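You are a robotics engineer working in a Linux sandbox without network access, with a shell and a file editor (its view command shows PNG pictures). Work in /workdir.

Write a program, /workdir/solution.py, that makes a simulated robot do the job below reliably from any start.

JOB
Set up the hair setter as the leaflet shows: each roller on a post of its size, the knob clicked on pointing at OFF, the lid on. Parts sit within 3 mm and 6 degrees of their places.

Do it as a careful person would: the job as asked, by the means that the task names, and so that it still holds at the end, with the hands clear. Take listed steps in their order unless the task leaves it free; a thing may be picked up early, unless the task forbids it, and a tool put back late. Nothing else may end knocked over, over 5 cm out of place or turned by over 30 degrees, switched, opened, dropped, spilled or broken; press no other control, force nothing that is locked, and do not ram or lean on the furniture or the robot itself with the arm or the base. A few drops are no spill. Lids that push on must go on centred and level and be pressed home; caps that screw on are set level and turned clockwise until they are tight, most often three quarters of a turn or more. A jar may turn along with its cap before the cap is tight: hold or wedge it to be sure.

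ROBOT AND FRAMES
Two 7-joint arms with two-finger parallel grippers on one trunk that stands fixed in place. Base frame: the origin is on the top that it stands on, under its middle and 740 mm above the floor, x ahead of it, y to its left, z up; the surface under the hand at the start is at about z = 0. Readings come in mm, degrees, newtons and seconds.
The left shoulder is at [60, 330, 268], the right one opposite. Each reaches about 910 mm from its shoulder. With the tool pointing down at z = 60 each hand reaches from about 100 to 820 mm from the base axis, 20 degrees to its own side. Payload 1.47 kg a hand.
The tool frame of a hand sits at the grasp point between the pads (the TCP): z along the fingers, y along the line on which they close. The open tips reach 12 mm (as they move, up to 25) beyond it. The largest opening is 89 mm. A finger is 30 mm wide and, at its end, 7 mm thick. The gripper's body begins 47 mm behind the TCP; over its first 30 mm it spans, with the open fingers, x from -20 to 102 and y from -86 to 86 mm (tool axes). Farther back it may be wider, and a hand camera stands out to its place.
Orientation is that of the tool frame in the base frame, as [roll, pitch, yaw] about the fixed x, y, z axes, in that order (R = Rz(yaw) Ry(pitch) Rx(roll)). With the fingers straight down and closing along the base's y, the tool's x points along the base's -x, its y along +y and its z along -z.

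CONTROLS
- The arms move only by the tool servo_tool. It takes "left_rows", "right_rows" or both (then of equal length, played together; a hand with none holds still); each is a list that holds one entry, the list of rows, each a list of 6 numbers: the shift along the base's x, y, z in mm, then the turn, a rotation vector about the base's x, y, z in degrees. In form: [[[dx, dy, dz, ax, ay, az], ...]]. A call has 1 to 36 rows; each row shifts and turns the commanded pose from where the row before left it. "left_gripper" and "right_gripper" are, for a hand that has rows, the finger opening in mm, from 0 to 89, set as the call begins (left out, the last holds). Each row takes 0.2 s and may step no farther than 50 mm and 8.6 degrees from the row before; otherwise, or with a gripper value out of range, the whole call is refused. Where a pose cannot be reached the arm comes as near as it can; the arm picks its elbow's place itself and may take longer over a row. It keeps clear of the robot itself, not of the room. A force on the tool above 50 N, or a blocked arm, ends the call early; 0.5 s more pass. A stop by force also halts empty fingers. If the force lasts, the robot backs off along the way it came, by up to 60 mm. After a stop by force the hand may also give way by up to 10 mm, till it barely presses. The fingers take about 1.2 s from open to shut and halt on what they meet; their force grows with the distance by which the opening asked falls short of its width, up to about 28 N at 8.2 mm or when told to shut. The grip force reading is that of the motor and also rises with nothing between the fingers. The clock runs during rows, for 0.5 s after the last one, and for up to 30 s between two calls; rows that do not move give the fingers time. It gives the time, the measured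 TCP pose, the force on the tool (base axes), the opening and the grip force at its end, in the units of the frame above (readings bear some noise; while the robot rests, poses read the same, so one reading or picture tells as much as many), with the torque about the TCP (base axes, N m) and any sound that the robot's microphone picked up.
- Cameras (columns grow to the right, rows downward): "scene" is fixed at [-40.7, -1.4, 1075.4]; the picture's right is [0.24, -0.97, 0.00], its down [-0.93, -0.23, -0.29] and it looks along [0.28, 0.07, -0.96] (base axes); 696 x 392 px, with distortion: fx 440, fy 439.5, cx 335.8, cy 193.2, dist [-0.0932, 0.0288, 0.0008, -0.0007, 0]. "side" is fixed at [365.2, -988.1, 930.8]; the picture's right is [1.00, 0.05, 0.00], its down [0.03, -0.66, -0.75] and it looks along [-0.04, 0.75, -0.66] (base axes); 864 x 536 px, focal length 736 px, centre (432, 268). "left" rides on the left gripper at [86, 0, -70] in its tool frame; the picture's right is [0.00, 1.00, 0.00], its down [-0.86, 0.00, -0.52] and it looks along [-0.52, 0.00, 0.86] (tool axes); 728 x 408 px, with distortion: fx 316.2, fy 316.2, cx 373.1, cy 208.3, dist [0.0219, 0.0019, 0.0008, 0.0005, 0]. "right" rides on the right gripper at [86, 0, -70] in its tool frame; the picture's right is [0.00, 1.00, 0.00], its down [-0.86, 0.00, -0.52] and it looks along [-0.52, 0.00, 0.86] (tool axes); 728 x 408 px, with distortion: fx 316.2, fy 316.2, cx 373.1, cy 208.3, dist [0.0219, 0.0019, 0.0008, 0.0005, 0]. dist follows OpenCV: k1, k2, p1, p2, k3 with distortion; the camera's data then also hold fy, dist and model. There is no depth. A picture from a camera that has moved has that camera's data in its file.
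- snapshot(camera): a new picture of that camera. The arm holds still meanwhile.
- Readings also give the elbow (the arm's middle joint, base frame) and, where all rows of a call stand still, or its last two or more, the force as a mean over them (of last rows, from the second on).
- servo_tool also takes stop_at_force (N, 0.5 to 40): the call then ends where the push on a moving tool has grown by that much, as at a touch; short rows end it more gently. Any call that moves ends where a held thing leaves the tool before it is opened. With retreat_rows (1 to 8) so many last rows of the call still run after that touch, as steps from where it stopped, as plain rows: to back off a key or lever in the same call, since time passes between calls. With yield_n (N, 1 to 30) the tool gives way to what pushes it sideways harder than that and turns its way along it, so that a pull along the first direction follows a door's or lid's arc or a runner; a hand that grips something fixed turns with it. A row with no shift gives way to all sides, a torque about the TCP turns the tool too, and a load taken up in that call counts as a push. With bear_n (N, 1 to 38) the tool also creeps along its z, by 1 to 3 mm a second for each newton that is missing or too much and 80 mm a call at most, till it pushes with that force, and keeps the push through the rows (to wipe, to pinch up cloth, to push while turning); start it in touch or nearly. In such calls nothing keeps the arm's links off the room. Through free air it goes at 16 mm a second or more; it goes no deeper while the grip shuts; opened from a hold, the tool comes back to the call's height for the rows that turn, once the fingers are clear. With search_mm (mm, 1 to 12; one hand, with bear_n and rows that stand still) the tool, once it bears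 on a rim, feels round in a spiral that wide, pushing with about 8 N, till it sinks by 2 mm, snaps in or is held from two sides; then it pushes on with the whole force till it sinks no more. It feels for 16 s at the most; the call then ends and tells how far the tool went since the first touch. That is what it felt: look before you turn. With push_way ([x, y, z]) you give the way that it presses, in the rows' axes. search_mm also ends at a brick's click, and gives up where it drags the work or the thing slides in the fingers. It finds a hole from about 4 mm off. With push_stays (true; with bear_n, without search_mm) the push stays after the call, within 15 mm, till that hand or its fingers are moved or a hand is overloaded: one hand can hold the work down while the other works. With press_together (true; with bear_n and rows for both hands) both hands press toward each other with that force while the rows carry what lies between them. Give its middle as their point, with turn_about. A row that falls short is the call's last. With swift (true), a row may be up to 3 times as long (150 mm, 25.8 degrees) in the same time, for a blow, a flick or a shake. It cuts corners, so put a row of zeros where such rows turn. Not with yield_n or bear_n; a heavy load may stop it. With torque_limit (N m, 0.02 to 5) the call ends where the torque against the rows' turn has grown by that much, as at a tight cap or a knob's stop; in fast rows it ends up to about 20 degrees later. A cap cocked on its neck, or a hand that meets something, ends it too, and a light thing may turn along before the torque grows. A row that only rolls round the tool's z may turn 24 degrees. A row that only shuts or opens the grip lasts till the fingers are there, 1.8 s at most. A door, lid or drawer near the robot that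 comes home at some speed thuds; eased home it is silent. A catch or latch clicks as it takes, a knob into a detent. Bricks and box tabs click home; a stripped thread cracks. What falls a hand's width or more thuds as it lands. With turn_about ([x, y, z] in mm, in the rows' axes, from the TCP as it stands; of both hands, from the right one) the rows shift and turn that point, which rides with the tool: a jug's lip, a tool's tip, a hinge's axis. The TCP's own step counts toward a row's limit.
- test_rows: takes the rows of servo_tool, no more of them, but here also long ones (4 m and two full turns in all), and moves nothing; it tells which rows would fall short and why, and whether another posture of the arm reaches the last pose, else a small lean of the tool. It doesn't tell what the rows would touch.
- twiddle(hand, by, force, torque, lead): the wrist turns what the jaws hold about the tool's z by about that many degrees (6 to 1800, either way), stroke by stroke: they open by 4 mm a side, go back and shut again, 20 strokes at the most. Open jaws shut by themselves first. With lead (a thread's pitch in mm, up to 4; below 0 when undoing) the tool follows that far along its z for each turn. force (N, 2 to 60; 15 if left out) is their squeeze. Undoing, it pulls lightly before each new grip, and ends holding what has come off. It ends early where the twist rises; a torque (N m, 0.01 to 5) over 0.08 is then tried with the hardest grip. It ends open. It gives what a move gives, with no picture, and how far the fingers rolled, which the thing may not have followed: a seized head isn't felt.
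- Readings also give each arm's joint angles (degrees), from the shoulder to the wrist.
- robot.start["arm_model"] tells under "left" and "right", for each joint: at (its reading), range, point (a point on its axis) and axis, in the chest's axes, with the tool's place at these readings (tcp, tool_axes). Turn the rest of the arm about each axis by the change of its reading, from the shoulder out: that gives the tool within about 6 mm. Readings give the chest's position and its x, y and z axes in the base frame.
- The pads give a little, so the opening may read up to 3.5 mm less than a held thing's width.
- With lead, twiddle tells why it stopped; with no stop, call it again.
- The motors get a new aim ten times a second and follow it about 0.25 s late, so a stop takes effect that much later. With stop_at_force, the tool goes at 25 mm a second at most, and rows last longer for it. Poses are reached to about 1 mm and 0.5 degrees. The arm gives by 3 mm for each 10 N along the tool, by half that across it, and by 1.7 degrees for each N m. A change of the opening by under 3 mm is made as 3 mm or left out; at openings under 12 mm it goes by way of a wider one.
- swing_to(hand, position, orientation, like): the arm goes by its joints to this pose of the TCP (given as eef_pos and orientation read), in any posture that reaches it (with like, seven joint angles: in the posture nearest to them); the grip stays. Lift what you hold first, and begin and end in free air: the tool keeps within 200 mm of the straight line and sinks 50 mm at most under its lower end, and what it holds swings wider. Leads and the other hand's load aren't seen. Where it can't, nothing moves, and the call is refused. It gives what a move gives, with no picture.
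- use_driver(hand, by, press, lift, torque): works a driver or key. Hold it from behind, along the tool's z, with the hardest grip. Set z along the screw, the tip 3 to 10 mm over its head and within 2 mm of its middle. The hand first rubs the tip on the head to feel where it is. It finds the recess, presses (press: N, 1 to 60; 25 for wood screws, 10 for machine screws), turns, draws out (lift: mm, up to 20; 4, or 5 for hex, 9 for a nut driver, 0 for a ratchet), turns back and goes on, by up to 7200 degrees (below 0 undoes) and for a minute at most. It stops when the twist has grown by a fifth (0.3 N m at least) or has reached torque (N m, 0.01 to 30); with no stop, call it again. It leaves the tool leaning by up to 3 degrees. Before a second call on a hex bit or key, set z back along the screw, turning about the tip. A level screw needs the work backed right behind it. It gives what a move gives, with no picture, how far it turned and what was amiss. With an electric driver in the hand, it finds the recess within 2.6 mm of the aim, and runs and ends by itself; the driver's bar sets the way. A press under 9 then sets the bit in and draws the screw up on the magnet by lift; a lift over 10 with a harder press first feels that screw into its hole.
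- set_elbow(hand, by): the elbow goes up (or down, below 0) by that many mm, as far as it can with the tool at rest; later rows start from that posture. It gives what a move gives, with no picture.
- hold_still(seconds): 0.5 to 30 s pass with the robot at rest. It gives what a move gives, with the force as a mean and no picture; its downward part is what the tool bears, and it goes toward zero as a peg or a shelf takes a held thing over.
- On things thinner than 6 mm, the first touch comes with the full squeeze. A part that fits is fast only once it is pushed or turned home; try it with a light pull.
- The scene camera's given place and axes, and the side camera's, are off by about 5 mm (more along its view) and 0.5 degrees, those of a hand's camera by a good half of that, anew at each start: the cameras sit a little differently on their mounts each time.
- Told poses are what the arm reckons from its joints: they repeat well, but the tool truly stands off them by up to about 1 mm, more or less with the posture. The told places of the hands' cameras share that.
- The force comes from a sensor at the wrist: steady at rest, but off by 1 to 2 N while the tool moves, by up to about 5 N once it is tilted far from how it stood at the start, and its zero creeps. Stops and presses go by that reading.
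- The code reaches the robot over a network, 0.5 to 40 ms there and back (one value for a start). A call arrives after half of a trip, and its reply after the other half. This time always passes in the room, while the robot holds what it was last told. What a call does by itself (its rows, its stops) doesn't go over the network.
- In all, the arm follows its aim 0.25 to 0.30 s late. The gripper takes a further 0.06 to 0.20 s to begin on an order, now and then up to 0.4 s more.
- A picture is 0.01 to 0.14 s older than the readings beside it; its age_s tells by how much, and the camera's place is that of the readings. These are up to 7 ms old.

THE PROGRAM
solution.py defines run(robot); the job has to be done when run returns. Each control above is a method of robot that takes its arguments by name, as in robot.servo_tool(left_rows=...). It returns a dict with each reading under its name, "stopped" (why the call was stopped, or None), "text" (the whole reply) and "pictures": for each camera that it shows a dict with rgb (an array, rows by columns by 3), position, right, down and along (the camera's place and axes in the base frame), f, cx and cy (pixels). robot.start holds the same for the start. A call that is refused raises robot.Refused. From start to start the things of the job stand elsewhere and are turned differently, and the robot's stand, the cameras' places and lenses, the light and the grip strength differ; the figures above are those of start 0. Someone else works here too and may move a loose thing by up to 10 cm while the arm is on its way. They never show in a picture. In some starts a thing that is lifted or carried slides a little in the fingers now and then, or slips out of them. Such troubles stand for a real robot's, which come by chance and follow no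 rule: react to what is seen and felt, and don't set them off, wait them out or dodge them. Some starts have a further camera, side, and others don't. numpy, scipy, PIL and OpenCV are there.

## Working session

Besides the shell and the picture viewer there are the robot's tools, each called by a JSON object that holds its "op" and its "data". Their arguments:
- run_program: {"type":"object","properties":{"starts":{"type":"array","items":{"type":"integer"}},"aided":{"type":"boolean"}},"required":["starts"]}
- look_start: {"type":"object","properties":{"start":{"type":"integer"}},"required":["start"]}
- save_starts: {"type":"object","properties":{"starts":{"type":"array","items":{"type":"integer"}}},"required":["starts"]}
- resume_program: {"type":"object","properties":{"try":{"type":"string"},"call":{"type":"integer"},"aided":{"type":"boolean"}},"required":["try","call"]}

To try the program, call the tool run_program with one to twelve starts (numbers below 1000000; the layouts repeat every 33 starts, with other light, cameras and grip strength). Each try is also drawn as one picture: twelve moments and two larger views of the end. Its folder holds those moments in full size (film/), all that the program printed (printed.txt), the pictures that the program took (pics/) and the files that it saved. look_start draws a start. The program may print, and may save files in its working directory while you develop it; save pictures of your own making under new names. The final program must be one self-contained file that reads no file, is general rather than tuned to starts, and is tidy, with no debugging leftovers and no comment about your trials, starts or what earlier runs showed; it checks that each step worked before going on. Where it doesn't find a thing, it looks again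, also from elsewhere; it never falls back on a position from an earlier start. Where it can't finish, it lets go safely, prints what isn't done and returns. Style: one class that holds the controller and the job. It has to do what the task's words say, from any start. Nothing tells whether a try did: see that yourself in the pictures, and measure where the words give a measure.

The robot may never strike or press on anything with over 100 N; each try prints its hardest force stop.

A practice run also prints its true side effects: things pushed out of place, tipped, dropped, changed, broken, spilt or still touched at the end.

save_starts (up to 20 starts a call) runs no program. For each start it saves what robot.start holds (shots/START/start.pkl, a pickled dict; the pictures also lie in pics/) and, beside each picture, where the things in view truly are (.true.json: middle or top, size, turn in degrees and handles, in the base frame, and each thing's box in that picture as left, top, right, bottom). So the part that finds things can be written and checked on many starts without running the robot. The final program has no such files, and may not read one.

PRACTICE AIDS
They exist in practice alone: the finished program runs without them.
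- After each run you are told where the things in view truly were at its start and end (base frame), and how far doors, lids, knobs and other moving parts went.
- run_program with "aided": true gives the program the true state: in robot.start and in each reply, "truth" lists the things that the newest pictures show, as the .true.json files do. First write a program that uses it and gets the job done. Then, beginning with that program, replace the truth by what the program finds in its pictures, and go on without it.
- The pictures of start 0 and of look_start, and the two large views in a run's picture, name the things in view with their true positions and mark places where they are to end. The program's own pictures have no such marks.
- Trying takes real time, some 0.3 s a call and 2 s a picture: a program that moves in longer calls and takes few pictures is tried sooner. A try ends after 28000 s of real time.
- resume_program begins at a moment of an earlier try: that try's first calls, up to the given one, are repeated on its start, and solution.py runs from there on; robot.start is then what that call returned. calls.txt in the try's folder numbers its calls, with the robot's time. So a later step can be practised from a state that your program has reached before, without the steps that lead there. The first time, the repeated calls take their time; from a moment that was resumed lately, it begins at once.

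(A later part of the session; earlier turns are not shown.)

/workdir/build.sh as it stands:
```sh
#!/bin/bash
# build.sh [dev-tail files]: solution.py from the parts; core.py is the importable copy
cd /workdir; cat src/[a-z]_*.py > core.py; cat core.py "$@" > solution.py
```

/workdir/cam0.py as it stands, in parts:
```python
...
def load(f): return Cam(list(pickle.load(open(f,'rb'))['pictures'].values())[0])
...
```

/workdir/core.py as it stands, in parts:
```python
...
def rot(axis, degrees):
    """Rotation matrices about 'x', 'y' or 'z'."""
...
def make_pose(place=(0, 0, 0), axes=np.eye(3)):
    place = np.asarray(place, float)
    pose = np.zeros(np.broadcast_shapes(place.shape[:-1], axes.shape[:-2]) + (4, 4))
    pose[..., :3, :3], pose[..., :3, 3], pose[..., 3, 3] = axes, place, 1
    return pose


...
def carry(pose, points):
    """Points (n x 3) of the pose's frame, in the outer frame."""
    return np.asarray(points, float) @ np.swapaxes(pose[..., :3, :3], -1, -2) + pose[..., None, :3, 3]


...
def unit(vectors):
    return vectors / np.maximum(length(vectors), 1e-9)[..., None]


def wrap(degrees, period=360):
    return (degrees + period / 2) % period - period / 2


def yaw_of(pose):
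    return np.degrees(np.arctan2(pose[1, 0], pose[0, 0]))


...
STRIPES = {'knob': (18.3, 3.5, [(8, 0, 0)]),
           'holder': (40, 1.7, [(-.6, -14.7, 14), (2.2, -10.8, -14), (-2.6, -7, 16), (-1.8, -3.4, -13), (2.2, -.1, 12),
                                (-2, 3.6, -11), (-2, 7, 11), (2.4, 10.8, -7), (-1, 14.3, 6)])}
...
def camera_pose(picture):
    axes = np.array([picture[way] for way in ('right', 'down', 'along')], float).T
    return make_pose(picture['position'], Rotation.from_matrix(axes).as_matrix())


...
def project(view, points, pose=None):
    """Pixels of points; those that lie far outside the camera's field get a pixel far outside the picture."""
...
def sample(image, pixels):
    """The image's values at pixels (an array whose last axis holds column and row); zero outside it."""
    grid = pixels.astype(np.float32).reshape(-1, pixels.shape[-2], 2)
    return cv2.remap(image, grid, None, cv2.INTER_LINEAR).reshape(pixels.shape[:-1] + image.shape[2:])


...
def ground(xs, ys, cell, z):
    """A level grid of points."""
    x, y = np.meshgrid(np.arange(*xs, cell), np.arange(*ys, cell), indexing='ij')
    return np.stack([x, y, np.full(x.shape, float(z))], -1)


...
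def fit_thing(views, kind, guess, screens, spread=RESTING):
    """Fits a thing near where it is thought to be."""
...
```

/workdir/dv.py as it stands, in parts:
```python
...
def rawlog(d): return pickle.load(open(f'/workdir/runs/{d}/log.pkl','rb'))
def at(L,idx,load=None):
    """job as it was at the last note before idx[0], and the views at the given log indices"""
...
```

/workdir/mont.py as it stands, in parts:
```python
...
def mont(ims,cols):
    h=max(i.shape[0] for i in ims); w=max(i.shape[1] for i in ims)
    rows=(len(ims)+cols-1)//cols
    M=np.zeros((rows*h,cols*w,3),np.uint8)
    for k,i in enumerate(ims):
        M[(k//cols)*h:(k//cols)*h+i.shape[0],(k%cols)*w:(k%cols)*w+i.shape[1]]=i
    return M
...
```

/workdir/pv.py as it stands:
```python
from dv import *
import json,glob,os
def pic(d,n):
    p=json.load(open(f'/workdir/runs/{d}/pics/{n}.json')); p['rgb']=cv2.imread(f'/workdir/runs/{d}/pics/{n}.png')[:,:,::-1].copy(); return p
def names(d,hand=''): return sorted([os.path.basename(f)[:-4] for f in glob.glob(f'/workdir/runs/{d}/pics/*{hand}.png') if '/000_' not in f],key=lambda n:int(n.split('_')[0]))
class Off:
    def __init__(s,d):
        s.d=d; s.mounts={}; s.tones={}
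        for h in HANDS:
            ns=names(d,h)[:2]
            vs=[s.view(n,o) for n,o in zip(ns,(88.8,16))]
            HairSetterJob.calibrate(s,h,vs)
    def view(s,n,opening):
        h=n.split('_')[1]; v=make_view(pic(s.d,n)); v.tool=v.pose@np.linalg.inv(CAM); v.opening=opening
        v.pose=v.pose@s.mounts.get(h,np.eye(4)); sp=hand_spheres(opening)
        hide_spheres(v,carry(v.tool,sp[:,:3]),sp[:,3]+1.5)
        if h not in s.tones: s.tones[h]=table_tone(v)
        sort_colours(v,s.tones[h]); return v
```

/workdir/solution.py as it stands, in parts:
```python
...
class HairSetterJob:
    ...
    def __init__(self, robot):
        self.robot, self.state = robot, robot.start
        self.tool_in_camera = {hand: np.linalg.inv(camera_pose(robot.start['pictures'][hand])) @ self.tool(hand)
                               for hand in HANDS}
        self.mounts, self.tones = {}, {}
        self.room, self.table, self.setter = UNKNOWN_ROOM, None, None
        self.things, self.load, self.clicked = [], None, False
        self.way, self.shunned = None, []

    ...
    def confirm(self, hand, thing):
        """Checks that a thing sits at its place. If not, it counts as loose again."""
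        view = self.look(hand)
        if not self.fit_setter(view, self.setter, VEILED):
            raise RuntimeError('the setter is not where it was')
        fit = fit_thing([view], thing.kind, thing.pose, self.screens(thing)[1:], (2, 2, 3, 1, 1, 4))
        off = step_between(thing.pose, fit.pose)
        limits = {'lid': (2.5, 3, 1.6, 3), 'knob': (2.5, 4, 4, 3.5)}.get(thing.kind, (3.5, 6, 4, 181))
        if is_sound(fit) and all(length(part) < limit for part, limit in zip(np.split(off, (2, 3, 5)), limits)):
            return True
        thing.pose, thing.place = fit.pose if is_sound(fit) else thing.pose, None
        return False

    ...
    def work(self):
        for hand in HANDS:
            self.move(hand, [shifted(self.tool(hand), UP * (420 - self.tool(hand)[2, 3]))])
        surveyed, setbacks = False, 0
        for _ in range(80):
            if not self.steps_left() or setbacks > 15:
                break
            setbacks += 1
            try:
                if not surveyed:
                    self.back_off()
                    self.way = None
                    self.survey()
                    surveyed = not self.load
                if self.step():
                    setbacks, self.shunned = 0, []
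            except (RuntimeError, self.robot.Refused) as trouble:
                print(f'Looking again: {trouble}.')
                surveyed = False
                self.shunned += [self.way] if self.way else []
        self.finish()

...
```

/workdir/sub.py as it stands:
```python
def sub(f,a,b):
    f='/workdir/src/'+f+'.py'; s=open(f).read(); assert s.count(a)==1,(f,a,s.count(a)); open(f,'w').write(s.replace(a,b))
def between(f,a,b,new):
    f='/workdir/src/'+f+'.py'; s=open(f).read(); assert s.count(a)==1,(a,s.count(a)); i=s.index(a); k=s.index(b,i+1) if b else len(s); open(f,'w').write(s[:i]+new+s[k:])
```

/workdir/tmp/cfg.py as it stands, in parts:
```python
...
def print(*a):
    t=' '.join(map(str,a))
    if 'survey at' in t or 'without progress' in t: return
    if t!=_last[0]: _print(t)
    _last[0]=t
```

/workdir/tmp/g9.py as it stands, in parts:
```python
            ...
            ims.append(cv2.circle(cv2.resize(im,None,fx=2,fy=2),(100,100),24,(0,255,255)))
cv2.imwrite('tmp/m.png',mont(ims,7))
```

```bash
cd /workdir && cat > tmp/g14.py <<'EOF'
import sys; sys.path.insert(0,'/workdir')
from pv import *
D=[]
def slim(v): return Record(pose=v.pose,lens=v.lens,distortion=v.distortion,channels=v.channels.astype(np.float16),free=v.free.astype(np.float16),rgb=v.rgb)
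for d in sorted(glob.glob('/workdir/runs/0[12][0-9]_start*/log.pkl')):
    n=d.split('/')[-2]
    if n[:3] not in('019','020'): continue
    L=rawlog(n); cur=0; items=[]
    for i,e in enumerate(L):
        if e[0]=='snapshot': s=i
        if e[0]=='note' and e[1]['tag']=='step': cur=sum(t.place is not None for t in e[1]['job']['things'])
        if e[0]=='note' and e[1]['tag']=='fit' and cur==13:
            a=e[1]
            if a['where']=='align' or a['kind']=='holder' and a['where'] in('confirm','inspect'): items.append((s,a['where'],a['pose']))
    jj,vs=at(L,[x[0] for x in items],'follow'); out=n[4:]
    for (s,w,pose),v in zip(items,vs):
        t=[t for t in v.truth if t['name']=='clip holder']
        if not t: continue
        eye=(np.linalg.inv(pose)@v.pose)[:3,3]-[0,0,40]
        out+=f" | {w[:3]} el{np.degrees(np.arcsin(unit(eye)[2])):3.0f} {wrap(yaw_of(pose)-t[0]['yaw']):+5.1f}"
        D.append((n,w,slim(v),pose,t[0]['yaw']))
    print(out)
for d,ns,y1 in (('023_start226',['347_right','350_right','380_right'],-1),('025_start325',[names('025_start325')[k] for k in(-10,-9,-6)],0)):
    o=Off(d); out=d[4:]
    for n,p,y in zip(ns,[(115,-439,0)]*2+[(462,-81,42)],(150,150,y1)):
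        v=o.view(n,60); pose=fit_thing([v],'holder',make_pose(p,rot('z',y)),[]).pose
        eye=(np.linalg.inv(pose)@v.pose)[:3,3]-[0,0,40]
        out+=f" | el{np.degrees(np.arcsin(unit(eye)[2])):3.0f} {wrap(yaw_of(pose)-y):+5.1f}"
        D.append((d,'x',slim(v),pose,y))
    print(out)
pickle.dump(D,open('tmp/holder.pkl','wb'))
EOF
OMP_NUM_THREADS=1 python3 tmp/g14.py
```

```text
start103 | ins el 70  -1.0 | ins el 53  -2.0 | ali el 42  -2.0 | ali el 42  -2.0 | con el 66  -2.1
start149 | ins el 69  +0.0 | ins el 52  -1.0 | ali el 42  -0.2 | ali el 42  -0.7 | con el 65  +0.1
start150 | ins el 70  -0.0 | ins el 53  +1.0 | ali el 43  +0.6 | ali el 43  +0.6 | con el 66  -0.4
start151 | ins el 58  -1.0 | ins el 26  +2.0 | ali el 10  +1.5 | ali el 10  +1.5 | con el 50  -0.6
start153 | ins el 64  -2.0 | ins el 39  -0.0 | ali el 24  +0.7 | ali el 24  +0.3 | con el 58  +0.8
start155 | ins el 63  -1.0 | ins el 39  +0.0 | ali el 26  +0.7 | ali el 26  +0.7 | con el 57  -2.2
start156 | ins el 69  +0.0 | ins el 51  -2.0 | ali el 40  -2.3 | ali el 40  -1.8 | con el 66  +0.2
start157 | ins el 70  -1.0 | ins el 52  -3.0 | ali el 41  -7.3 | ali el 41  -7.3 | con el 66  -0.3
start158 | ins el 59  -0.0 | ins el 35  -1.0 | ali el 25  -5.2 | ali el 25  -5.2 | con el 56  -1.1
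start159 | ins el 61  -1.0 | ins el 36  -0.0 | ali el 25  +0.2 | ali el 25  +0.3 | con el 57  +0.3
start160 | ins el 56  -1.0 | ins el 50  -0.0 | ins el 21  +2.0 | ali el 10  +1.6 | ali el 10  +1.6 | con el 49  -0.3
start162 | ins el 69  -2.0 | ins el 50  -3.0 | ali el 39  -3.3 | ali el 39  -2.8 | con el 65  -1.1
start133 | ins el 70  -3.0 | ins el 53  -2.0 | ali el 42  -1.4 | ali el 42  -1.4 | con el 67  -1.2
start136 | ins el 70  -0.0 | ins el-61 +68.0 | ins el 76  +0.0 | ins el 64  -1.0 | ali el 56  -3.1 | ali el 56  -1.8 | con el 73  +1.1
start138 | ins el 76  -0.0 | ins el 64  +1.0 | ali el 57  -0.7 | ali el 56  -0.8 | con el 74  -0.8
start141 | ins el 60  -0.0 | ins el 36  -1.0 | ali el 25  +0.8 | ali el 25  +0.8 | con el 57  +0.5
start143 | ins el 69  -1.0 | ins el 52  +0.0 | ali el 41  +0.9 | ali el 41  +0.9 | con el 65  +1.0
start144 | ins el 76  -1.0 | ins el 64  -2.0 | ali el 56  -2.1 | ali el 56  -0.6 | con el 74  +0.8
start148 | ins el 70  +0.0 | ins el 70  -0.0 | ins el 52  -0.0 | ali el 45  +2.0 | ali el 45  -0.3 | con el 65  -1.2
start152 | ins el 69  -1.0 | ins el 69  +0.0 | ins el 51  -2.0 | ins el 77  -1.0 | ins el 66  +0.0 | ali el 58  +0.0 | ali el 58  -0.0 | con el 75  -0.9
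start154 | ins el 69  -1.0 | ins el 51  -0.0 | ali el 40  +0.8 | ali el 40  +1.2 | con el 65  -0.9
start161 | ins el 57  -1.0 | ins el 26  +2.0 | ali el 10  +2.6 | ali el 10  +2.6 | con el 50  +0.7
start163 | ins el 63  +0.0 | ins el 63  -1.0 | ins el 39  +0.0 | ali el 26  -0.4 | ali el 26  -0.8 | con el 58  -0.5
start164 | ins el 62  -1.0 | ins el 38  -1.0 | ali el 26  -0.3 | ali el 26  -0.9 | con el 57  -0.7
start226 | el 56  -0.0 | el 24  -2.0 | el 49  -1.0
start325 | el 55  -0.0 | el 25  -2.0 | el 48  -0.0
```

```bash
cd /workdir && cat > tmp/g15.py <<'EOF'
import sys; sys.path.insert(0,'/workdir')
from pv import *
def tool(v,h): return make_pose(v[h+'_eef_pos'],Rotation.from_euler('xyz',v[h+'_orientation'],degrees=True).as_matrix())
for d in sorted(glob.glob('/workdir/runs/0[12][0-9]_start*/log.pkl')):
    n=d.split('/')[-2]
    if n[:3] not in('019','020'): continue
    L=rawlog(n); cur=0; items=[]
    for i,e in enumerate(L):
        if e[0]=='snapshot': s=i
        if e[0]=='note' and e[1]['tag']=='step': cur=sum(t.place is not None for t in e[1]['job']['things'])
        if e[0]=='note' and e[1]['tag']=='fit' and cur==13:
            a=e[1]
            if a['where']=='align' or a['kind']=='holder' and a['where'] in('confirm','inspect'): items.append(s)
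    rel=[]
    for s in items[-4:]:
        h=L[s][1]['camera']; P=camera_pose(L[s][2]['pictures'][h]); tr=L[s][2]['truth']
        y=next(t['yaw'] for t in tr if t['name']=='clip holder'); rel.append(y-yaw_of(P))
    b=next(t['yaw'] for t in L[0][2]['truth'] if 'base' in t['name'])
    print(n[4:],wrap(np.diff(rel)).round(1),'final',wrap(y-b),end=';  ')
EOF
OMP_NUM_THREADS=1 python3 tmp/g15.py; cat > tmp/g16.py <<'EOF'
import sys; sys.path.insert(0,'/workdir')
from pv import *
D=pickle.load(open('tmp/holder.pkl','rb')); ims=[]
for n,w,v,pose,y in D:
    if n[-3:] in('157','158','138','325','133'):
        P=make_pose(pose[:3,3],pose[:3,:3]@rot('z',y-yaw_of(pose)))
        g=ground((-25,25),(-25,25),.25,40); im=sample(v.rgb[:,:,::-1].copy(),project(v,carry(P,g)))
        im=np.clip(im*1.6,0,255).astype(np.uint8)
        for x,yy,a in STRIPES['holder'][2]:
            p=carry(make_pose([x,yy,0],rot('z',a)),[[-4,0,0],[4,0,0]])[:,1::-1]*4+100; cv2.line(im,tuple(p[0].astype(int)),tuple(p[1].astype(int)),(0,0,255))
        ims.append(cv2.putText(im,n[-3:]+w[:3],(2,14),0,.5,(0,255,255)))
cv2.imwrite('tmp/m.png',mont(ims,5))
EOF
OMP_NUM_THREADS=1 python3 tmp/g16.py
```

```text
start103 [ 0.5 -0.   0.5] final 2.0;  start149 [-0.7  0.5 -0.5] final 0.0;  start150 [-0.1  0.  -0. ] final -1.0;  start151 [ 0.4 -0.   0.1] final -2.0;  start153 [-0.7  0.5 -0.4] final -1.0;  start155 [-0.8  0.1  0.8] final 0.0;  start156 [ 0.8 -0.5  0.1] final 2.0;  start157 [4.7 0.  0. ] final 7.0;  start158 [ 3.7 -0.  -0.5] final 5.0;  start159 [-0.2 -0.1  0. ] final 0.0;  start160 [ 0.4 -0.  -0.1] final -1.0;  start162 [ 0.3 -0.5 -0.1] final 3.0;  start133 [-1.1 -0.   0.5] final 2.0;  start136 [ 0.1 -0.3 -0. ] final 2.0;  start138 [ 0.2  0.1 -0. ] final 1.0;  start141 [-0.9 -0.   0.5] final -1.0;  start143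 [-0.8 -0.   0. ] final -1.0;  start144 [ 0.   0.5 -0.8] final 0.0;  start148 [-0.6  0.4  0. ] final 1.0;  start152 [-0.   0.   0.5] final 1.0;  start154 [ 0.7 -0.5 -0. ] final -1.0;  start161 [-1.1  0.   0.2] final -3.0;  start163 [-0.7  0.4  0.6] final 1.0;  start164 [-0.7  0.5 -0. ] final 1.0;  
```

View /workdir/tmp/m.png

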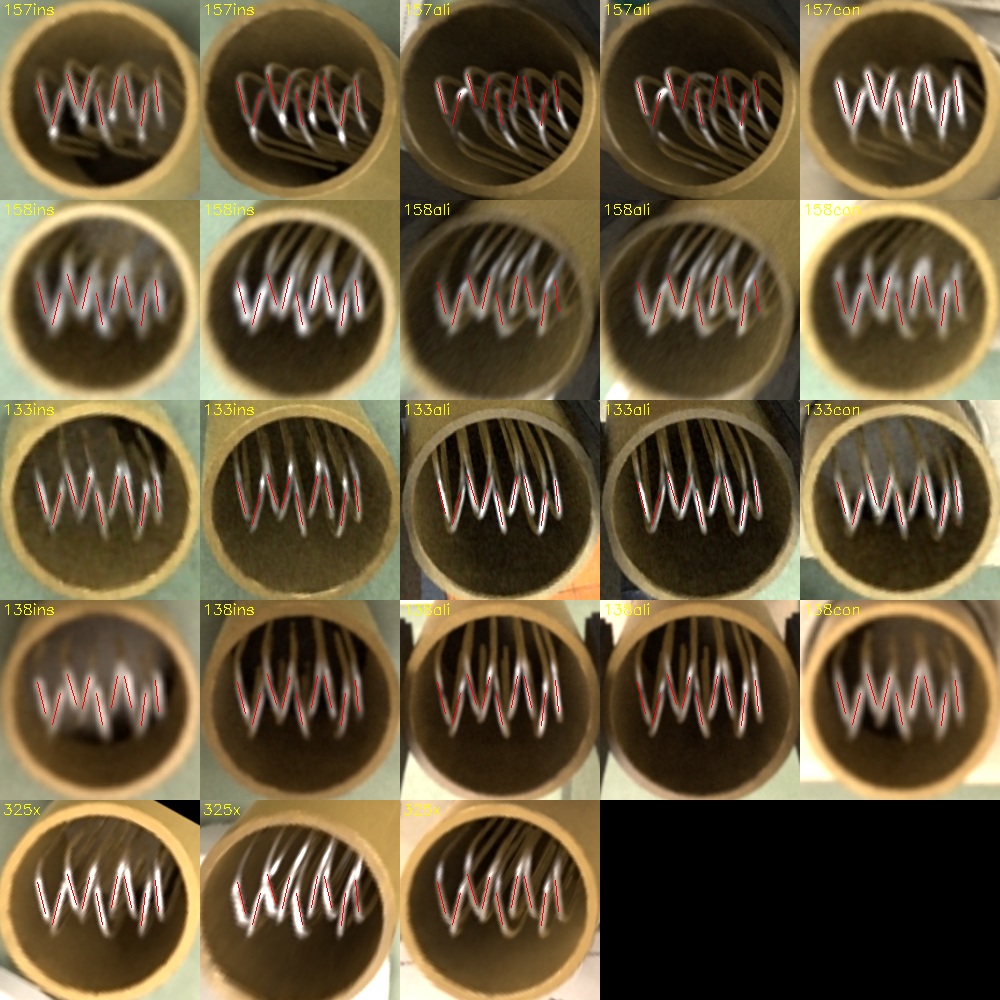

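```bash
cd /workdir && cp solution.py tmp/solution_run025.py && python3 - <<'EOF'
from sub import *
sub('f_job','''        limits = {'lid': (2.5, 3, 1.6, 3), 'knob': (2.5, 4, 4, 3.5)}.get(thing.kind, (3.5, 6, 4, 181))
''','''        # Sideways, height, lean and turn. The round holder's turn is judged less strictly with each attempt.
        limits = {'lid': (2.5, 3, 1.6, 3), 'knob': (2.5, 4, 4, 3.5),
                  'holder': (3.5, 6, 4, 2.5 + self.attempts)}.get(thing.kind, (3.5, 6, 4, 181))
''')
sub('f_job','self.way, self.shunned = None, []','self.way, self.shunned, self.attempts = None, [], 0')
sub('f_job','surveyed, setbacks = False, 0','surveyed = False')
sub('f_job','or setbacks > 15:','or self.attempts > 15:')
sub('f_job','            setbacks += 1','            self.attempts += 1')
sub('f_job','setbacks, self.shunned = 0, []','self.attempts, self.shunned = 0, []')
EOF
./build.sh; awk 'length>120' solution.py; grep -n setbacks solution.py; OMP_NUM_THREADS=1 python3 fake.py 28 | cut -c1-200; cat fake.py
```

```text
28 cpu 25 swings 38 66s l r r r15 r r r15 r r r r r r r r30 r 
from dv import *; from truth import *
import time,sys
ROOMS=pickle.load(open('tmp/rooms.pkl','rb'))
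ROOMS[21]=(make_pose([520,240,0]),solid(np.eye(4),(-60,730),(-410,940),(-50,0)))
class Fake:
    def __init__(s,n): s.start=start(n); s.s=dict(s.start); s.s['stopped']=None; s.t=0; s.n=0
    def put(s,h,q):
        T=link_poses(h,q)[7]; s.s[h+'_joint angles']=q*joint_signs(h); s.s[h+'_eef_pos']=T[:3,3]; s.s[h+'_orientation']=Rotation.from_matrix(T[:3,:3]).as_euler('xyz',degrees=True); return dict(s.s)
    def swing_to(s,hand,position,orientation,like):
        s.t+=swing_time(np.array(like),np.array(s.s[hand+'_joint angles']))+.5; s.n+=1; return s.put(hand,np.array(like)*joint_signs(hand))
    def servo_tool(s,**k):
        for h in HANDS:
            if h+'_gripper' in k: s.s[h+'_opening']=k[h+'_gripper']
            for r in k.get(h+'_rows',[[]])[0]:
                q=np.array(s.s[h+'_joint angles'])*joint_signs(h); T=link_poses(h,q)[7]; T=make_pose(T[:3,3]+r[:3],Rotation.from_rotvec(r[3:],degrees=True).as_matrix()@T[:3,:3]); s.put(h,follow(h,q[None],[T])[0][0,0])
        s.s['text']='heard: snap' if 'bear_n' in k else ''
        for h in HANDS:
            if h+'_gripper' in k and s.s[h+'_eef_pos'][2]<150 and s.kind and k[h+'_gripper']==2*PARTS[s.kind].radius-10: s.s[h+'_opening']+=10
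        return dict(s.s)
    def test_rows(s,**k): return {'text':''}
    Refused=KeyboardInterrupt; kind=None
class Job(HairSetterJob):
    def survey(j):
        ok=[j.travel(HANDS[y<0],postures(HANDS[y<0],make_pose([x,y,620],rot('z',90)@DOWN)@np.linalg.inv(CAMERA_IN_TOOL))[0][0]) for x,y in LOOKOUTS[:2]]
        if not all(ok): print('survey',ok)
        if j.setter is None:
            tr=truth(j.n); leaflet,j.table=ROOMS[j.n]; j.room=wall_solids(j.table)+leaflet_solids(leaflet); j.setter=[tpose(t) for t in tr if 'base' in t['name']][0]
            j.things=[Record(kind=KIND[t['name']],pose=tpose(t)@make_pose(axes=rot('z',90*('knob' in t['name']))),place=None) for t in tr if t['name'] in KIND]
    def inspect(j,h,t): j.robot.kind=t.kind
    def align(j,h,share): pass
    def confirm(j,h,t): j.out+=h[0]+(str(round(180-lean_of(j.tool(h)))) if lean_of(j.tool(h))<175 else '')+' '; return True
    def set_down(j): j.out+='RELAY '; super().set_down()
if __name__=='__main__':
  for n in map(int,sys.argv[1:]):
    r=Fake(n); j=Job(r); j.n=n; j.out=''; t0=time.time(); j.work()
    print(n,f'cpu {time.time()-t0:.0f} swings {r.n} {r.t:.0f}s',j.out,flush=True)
```

{"op": "run_program", "data": {"starts": [325,358]}}

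```text
start 325: the program ran to its end; ended at 441 s after 346 calls; force stops 0; side effects: none; picture: runs/026_start325/film.png
truly, at the start (base frame, mm): hair setter base middle [355.0, -111.0, 46.0], turned -6.0 degrees; large roller middle [435.0, 126.0, 31.0], turned -81.0 degrees; large roller middle [236.0, 243.0, 31.0], turned 10.0 degrees; large roller middle [103.0, 19.0, 31.0], turned -133.0 degrees; large roller middle [217.0, 300.0, 31.0], turned 153.0 degrees; medium roller middle [94.0, 125.0, 31.0], turned 77.0 degrees; medium roller middle [305.0, 37.0, 31.0], turned 99.0 degrees; medium roller middle [253.0, 139.0, 31.0], turned -175.0 degrees; medium roller middle [283.0, 314.0, 31.0], turned -151.0 degrees; small roller middle [159.0, -3.0, 31.0], turned -8.0 degrees; small roller middle [372.0, 195.0, 31.0], turned -157.0 degrees; small roller middle [308.0, 151.0, 31.0], turned -95.0 degrees; small roller middle [353.0, 70.0, 31.0], turned -85.0 degrees; clip holder middle [115.0, -439.0, 21.0], turned 150.0 degrees; setter lid middle [343.0, -395.0, 48.0], turned 107.0 degrees; heat knob middle [356.0, -582.0, 9.0], turned -127.0 degrees
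truly, at the end (base frame, mm): hair setter base middle [355.0, -111.0, 46.0], turned -6.0 degrees; large roller middle [393.0, -71.0, 73.0], turned -116.0 degrees; large roller middle [301.0, -62.0, 73.0], turned 35.0 degrees; large roller middle [255.0, -58.0, 73.0], turned -138.0 degrees; large roller middle [346.0, -66.0, 73.0], turned 57.0 degrees; medium roller middle [297.0, -109.0, 73.0], turned -4.0 degrees; medium roller middle [251.0, -104.0, 73.0], turned 124.0 degrees; medium roller middle [342.0, -114.0, 73.0], turned 164.0 degrees; medium roller middle [388.0, -118.0, 73.0], turned -141.0 degrees; small roller middle [247.0, -146.0, 73.0], turned 17.0 degrees; small roller middle [338.0, -155.0, 73.0], turned 107.0 degrees; small roller middle [292.0, -150.0, 73.0], turned -130.0 degrees; small roller middle [384.0, -159.0, 73.0], turned -131.0 degrees; clip holder middle [462.0, -82.0, 63.0], turned -6.0 degrees; setter lid middle [320.0, -108.0, 90.0], turned 174.0 degrees; heat knob middle [454.0, -161.0, 52.0], turned -7.0 degrees

start 358: the program ran to its end; ended at 435 s after 326 calls; force stops 0; side effects: none; picture: runs/026_start358/film.png
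truly, at the start (base frame, mm): hair setter base middle [355.0, -111.0, 46.0], turned -6.0 degrees; large roller middle [435.0, 126.0, 31.0], turned -81.0 degrees; large roller middle [236.0, 243.0, 31.0], turned 10.0 degrees; large roller middle [103.0, 19.0, 31.0], turned -133.0 degrees; large roller middle [217.0, 300.0, 31.0], turned 153.0 degrees; medium roller middle [94.0, 125.0, 31.0], turned 77.0 degrees; medium roller middle [305.0, 37.0, 31.0], turned 99.0 degrees; medium roller middle [253.0, 139.0, 31.0], turned -175.0 degrees; medium roller middle [283.0, 314.0, 31.0], turned -151.0 degrees; small roller middle [159.0, -3.0, 31.0], turned -8.0 degrees; small roller middle [372.0, 195.0, 31.0], turned -157.0 degrees; small roller middle [308.0, 151.0, 31.0], turned -95.0 degrees; small roller middle [353.0, 70.0, 31.0], turned -85.0 degrees; clip holder middle [115.0, -439.0, 21.0], turned 150.0 degrees; setter lid middle [343.0, -395.0, 48.0], turned 107.0 degrees; heat knob middle [356.0, -582.0, 9.0], turned -127.0 degrees
truly, at the end (base frame, mm): hair setter base middle [355.0, -111.0, 46.0], turned -6.0 degrees; large roller middle [392.0, -70.0, 73.0], turned -102.0 degrees; large roller middle [347.0, -66.0, 73.0], turned -56.0 degrees; large roller middle [255.0, -58.0, 73.0], turned -139.0 degrees; large roller middle [301.0, -62.0, 73.0], turned 57.0 degrees; medium roller middle [342.0, -113.0, 73.0], turned -4.0 degrees; medium roller middle [250.0, -104.0, 73.0], turned 123.0 degrees; medium roller middle [388.0, -117.0, 73.0], turned 179.0 degrees; medium roller middle [297.0, -109.0, 73.0], turned -127.0 degrees; small roller middle [247.0, -146.0, 73.0], turned 16.0 degrees; small roller middle [338.0, -155.0, 73.0], turned 136.0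 degrees; small roller middle [384.0, -159.0, 73.0], turned -116.0 degrees; small roller middle [292.0, -150.0, 73.0], turned -91.0 degrees; clip holder middle [462.0, -81.0, 63.0], turned -3.0 degrees; setter lid middle [320.0, -108.0, 90.0], turned 174.0 degrees; heat knob middle [454.0, -161.0, 52.0], turned -8.0 degrees
```

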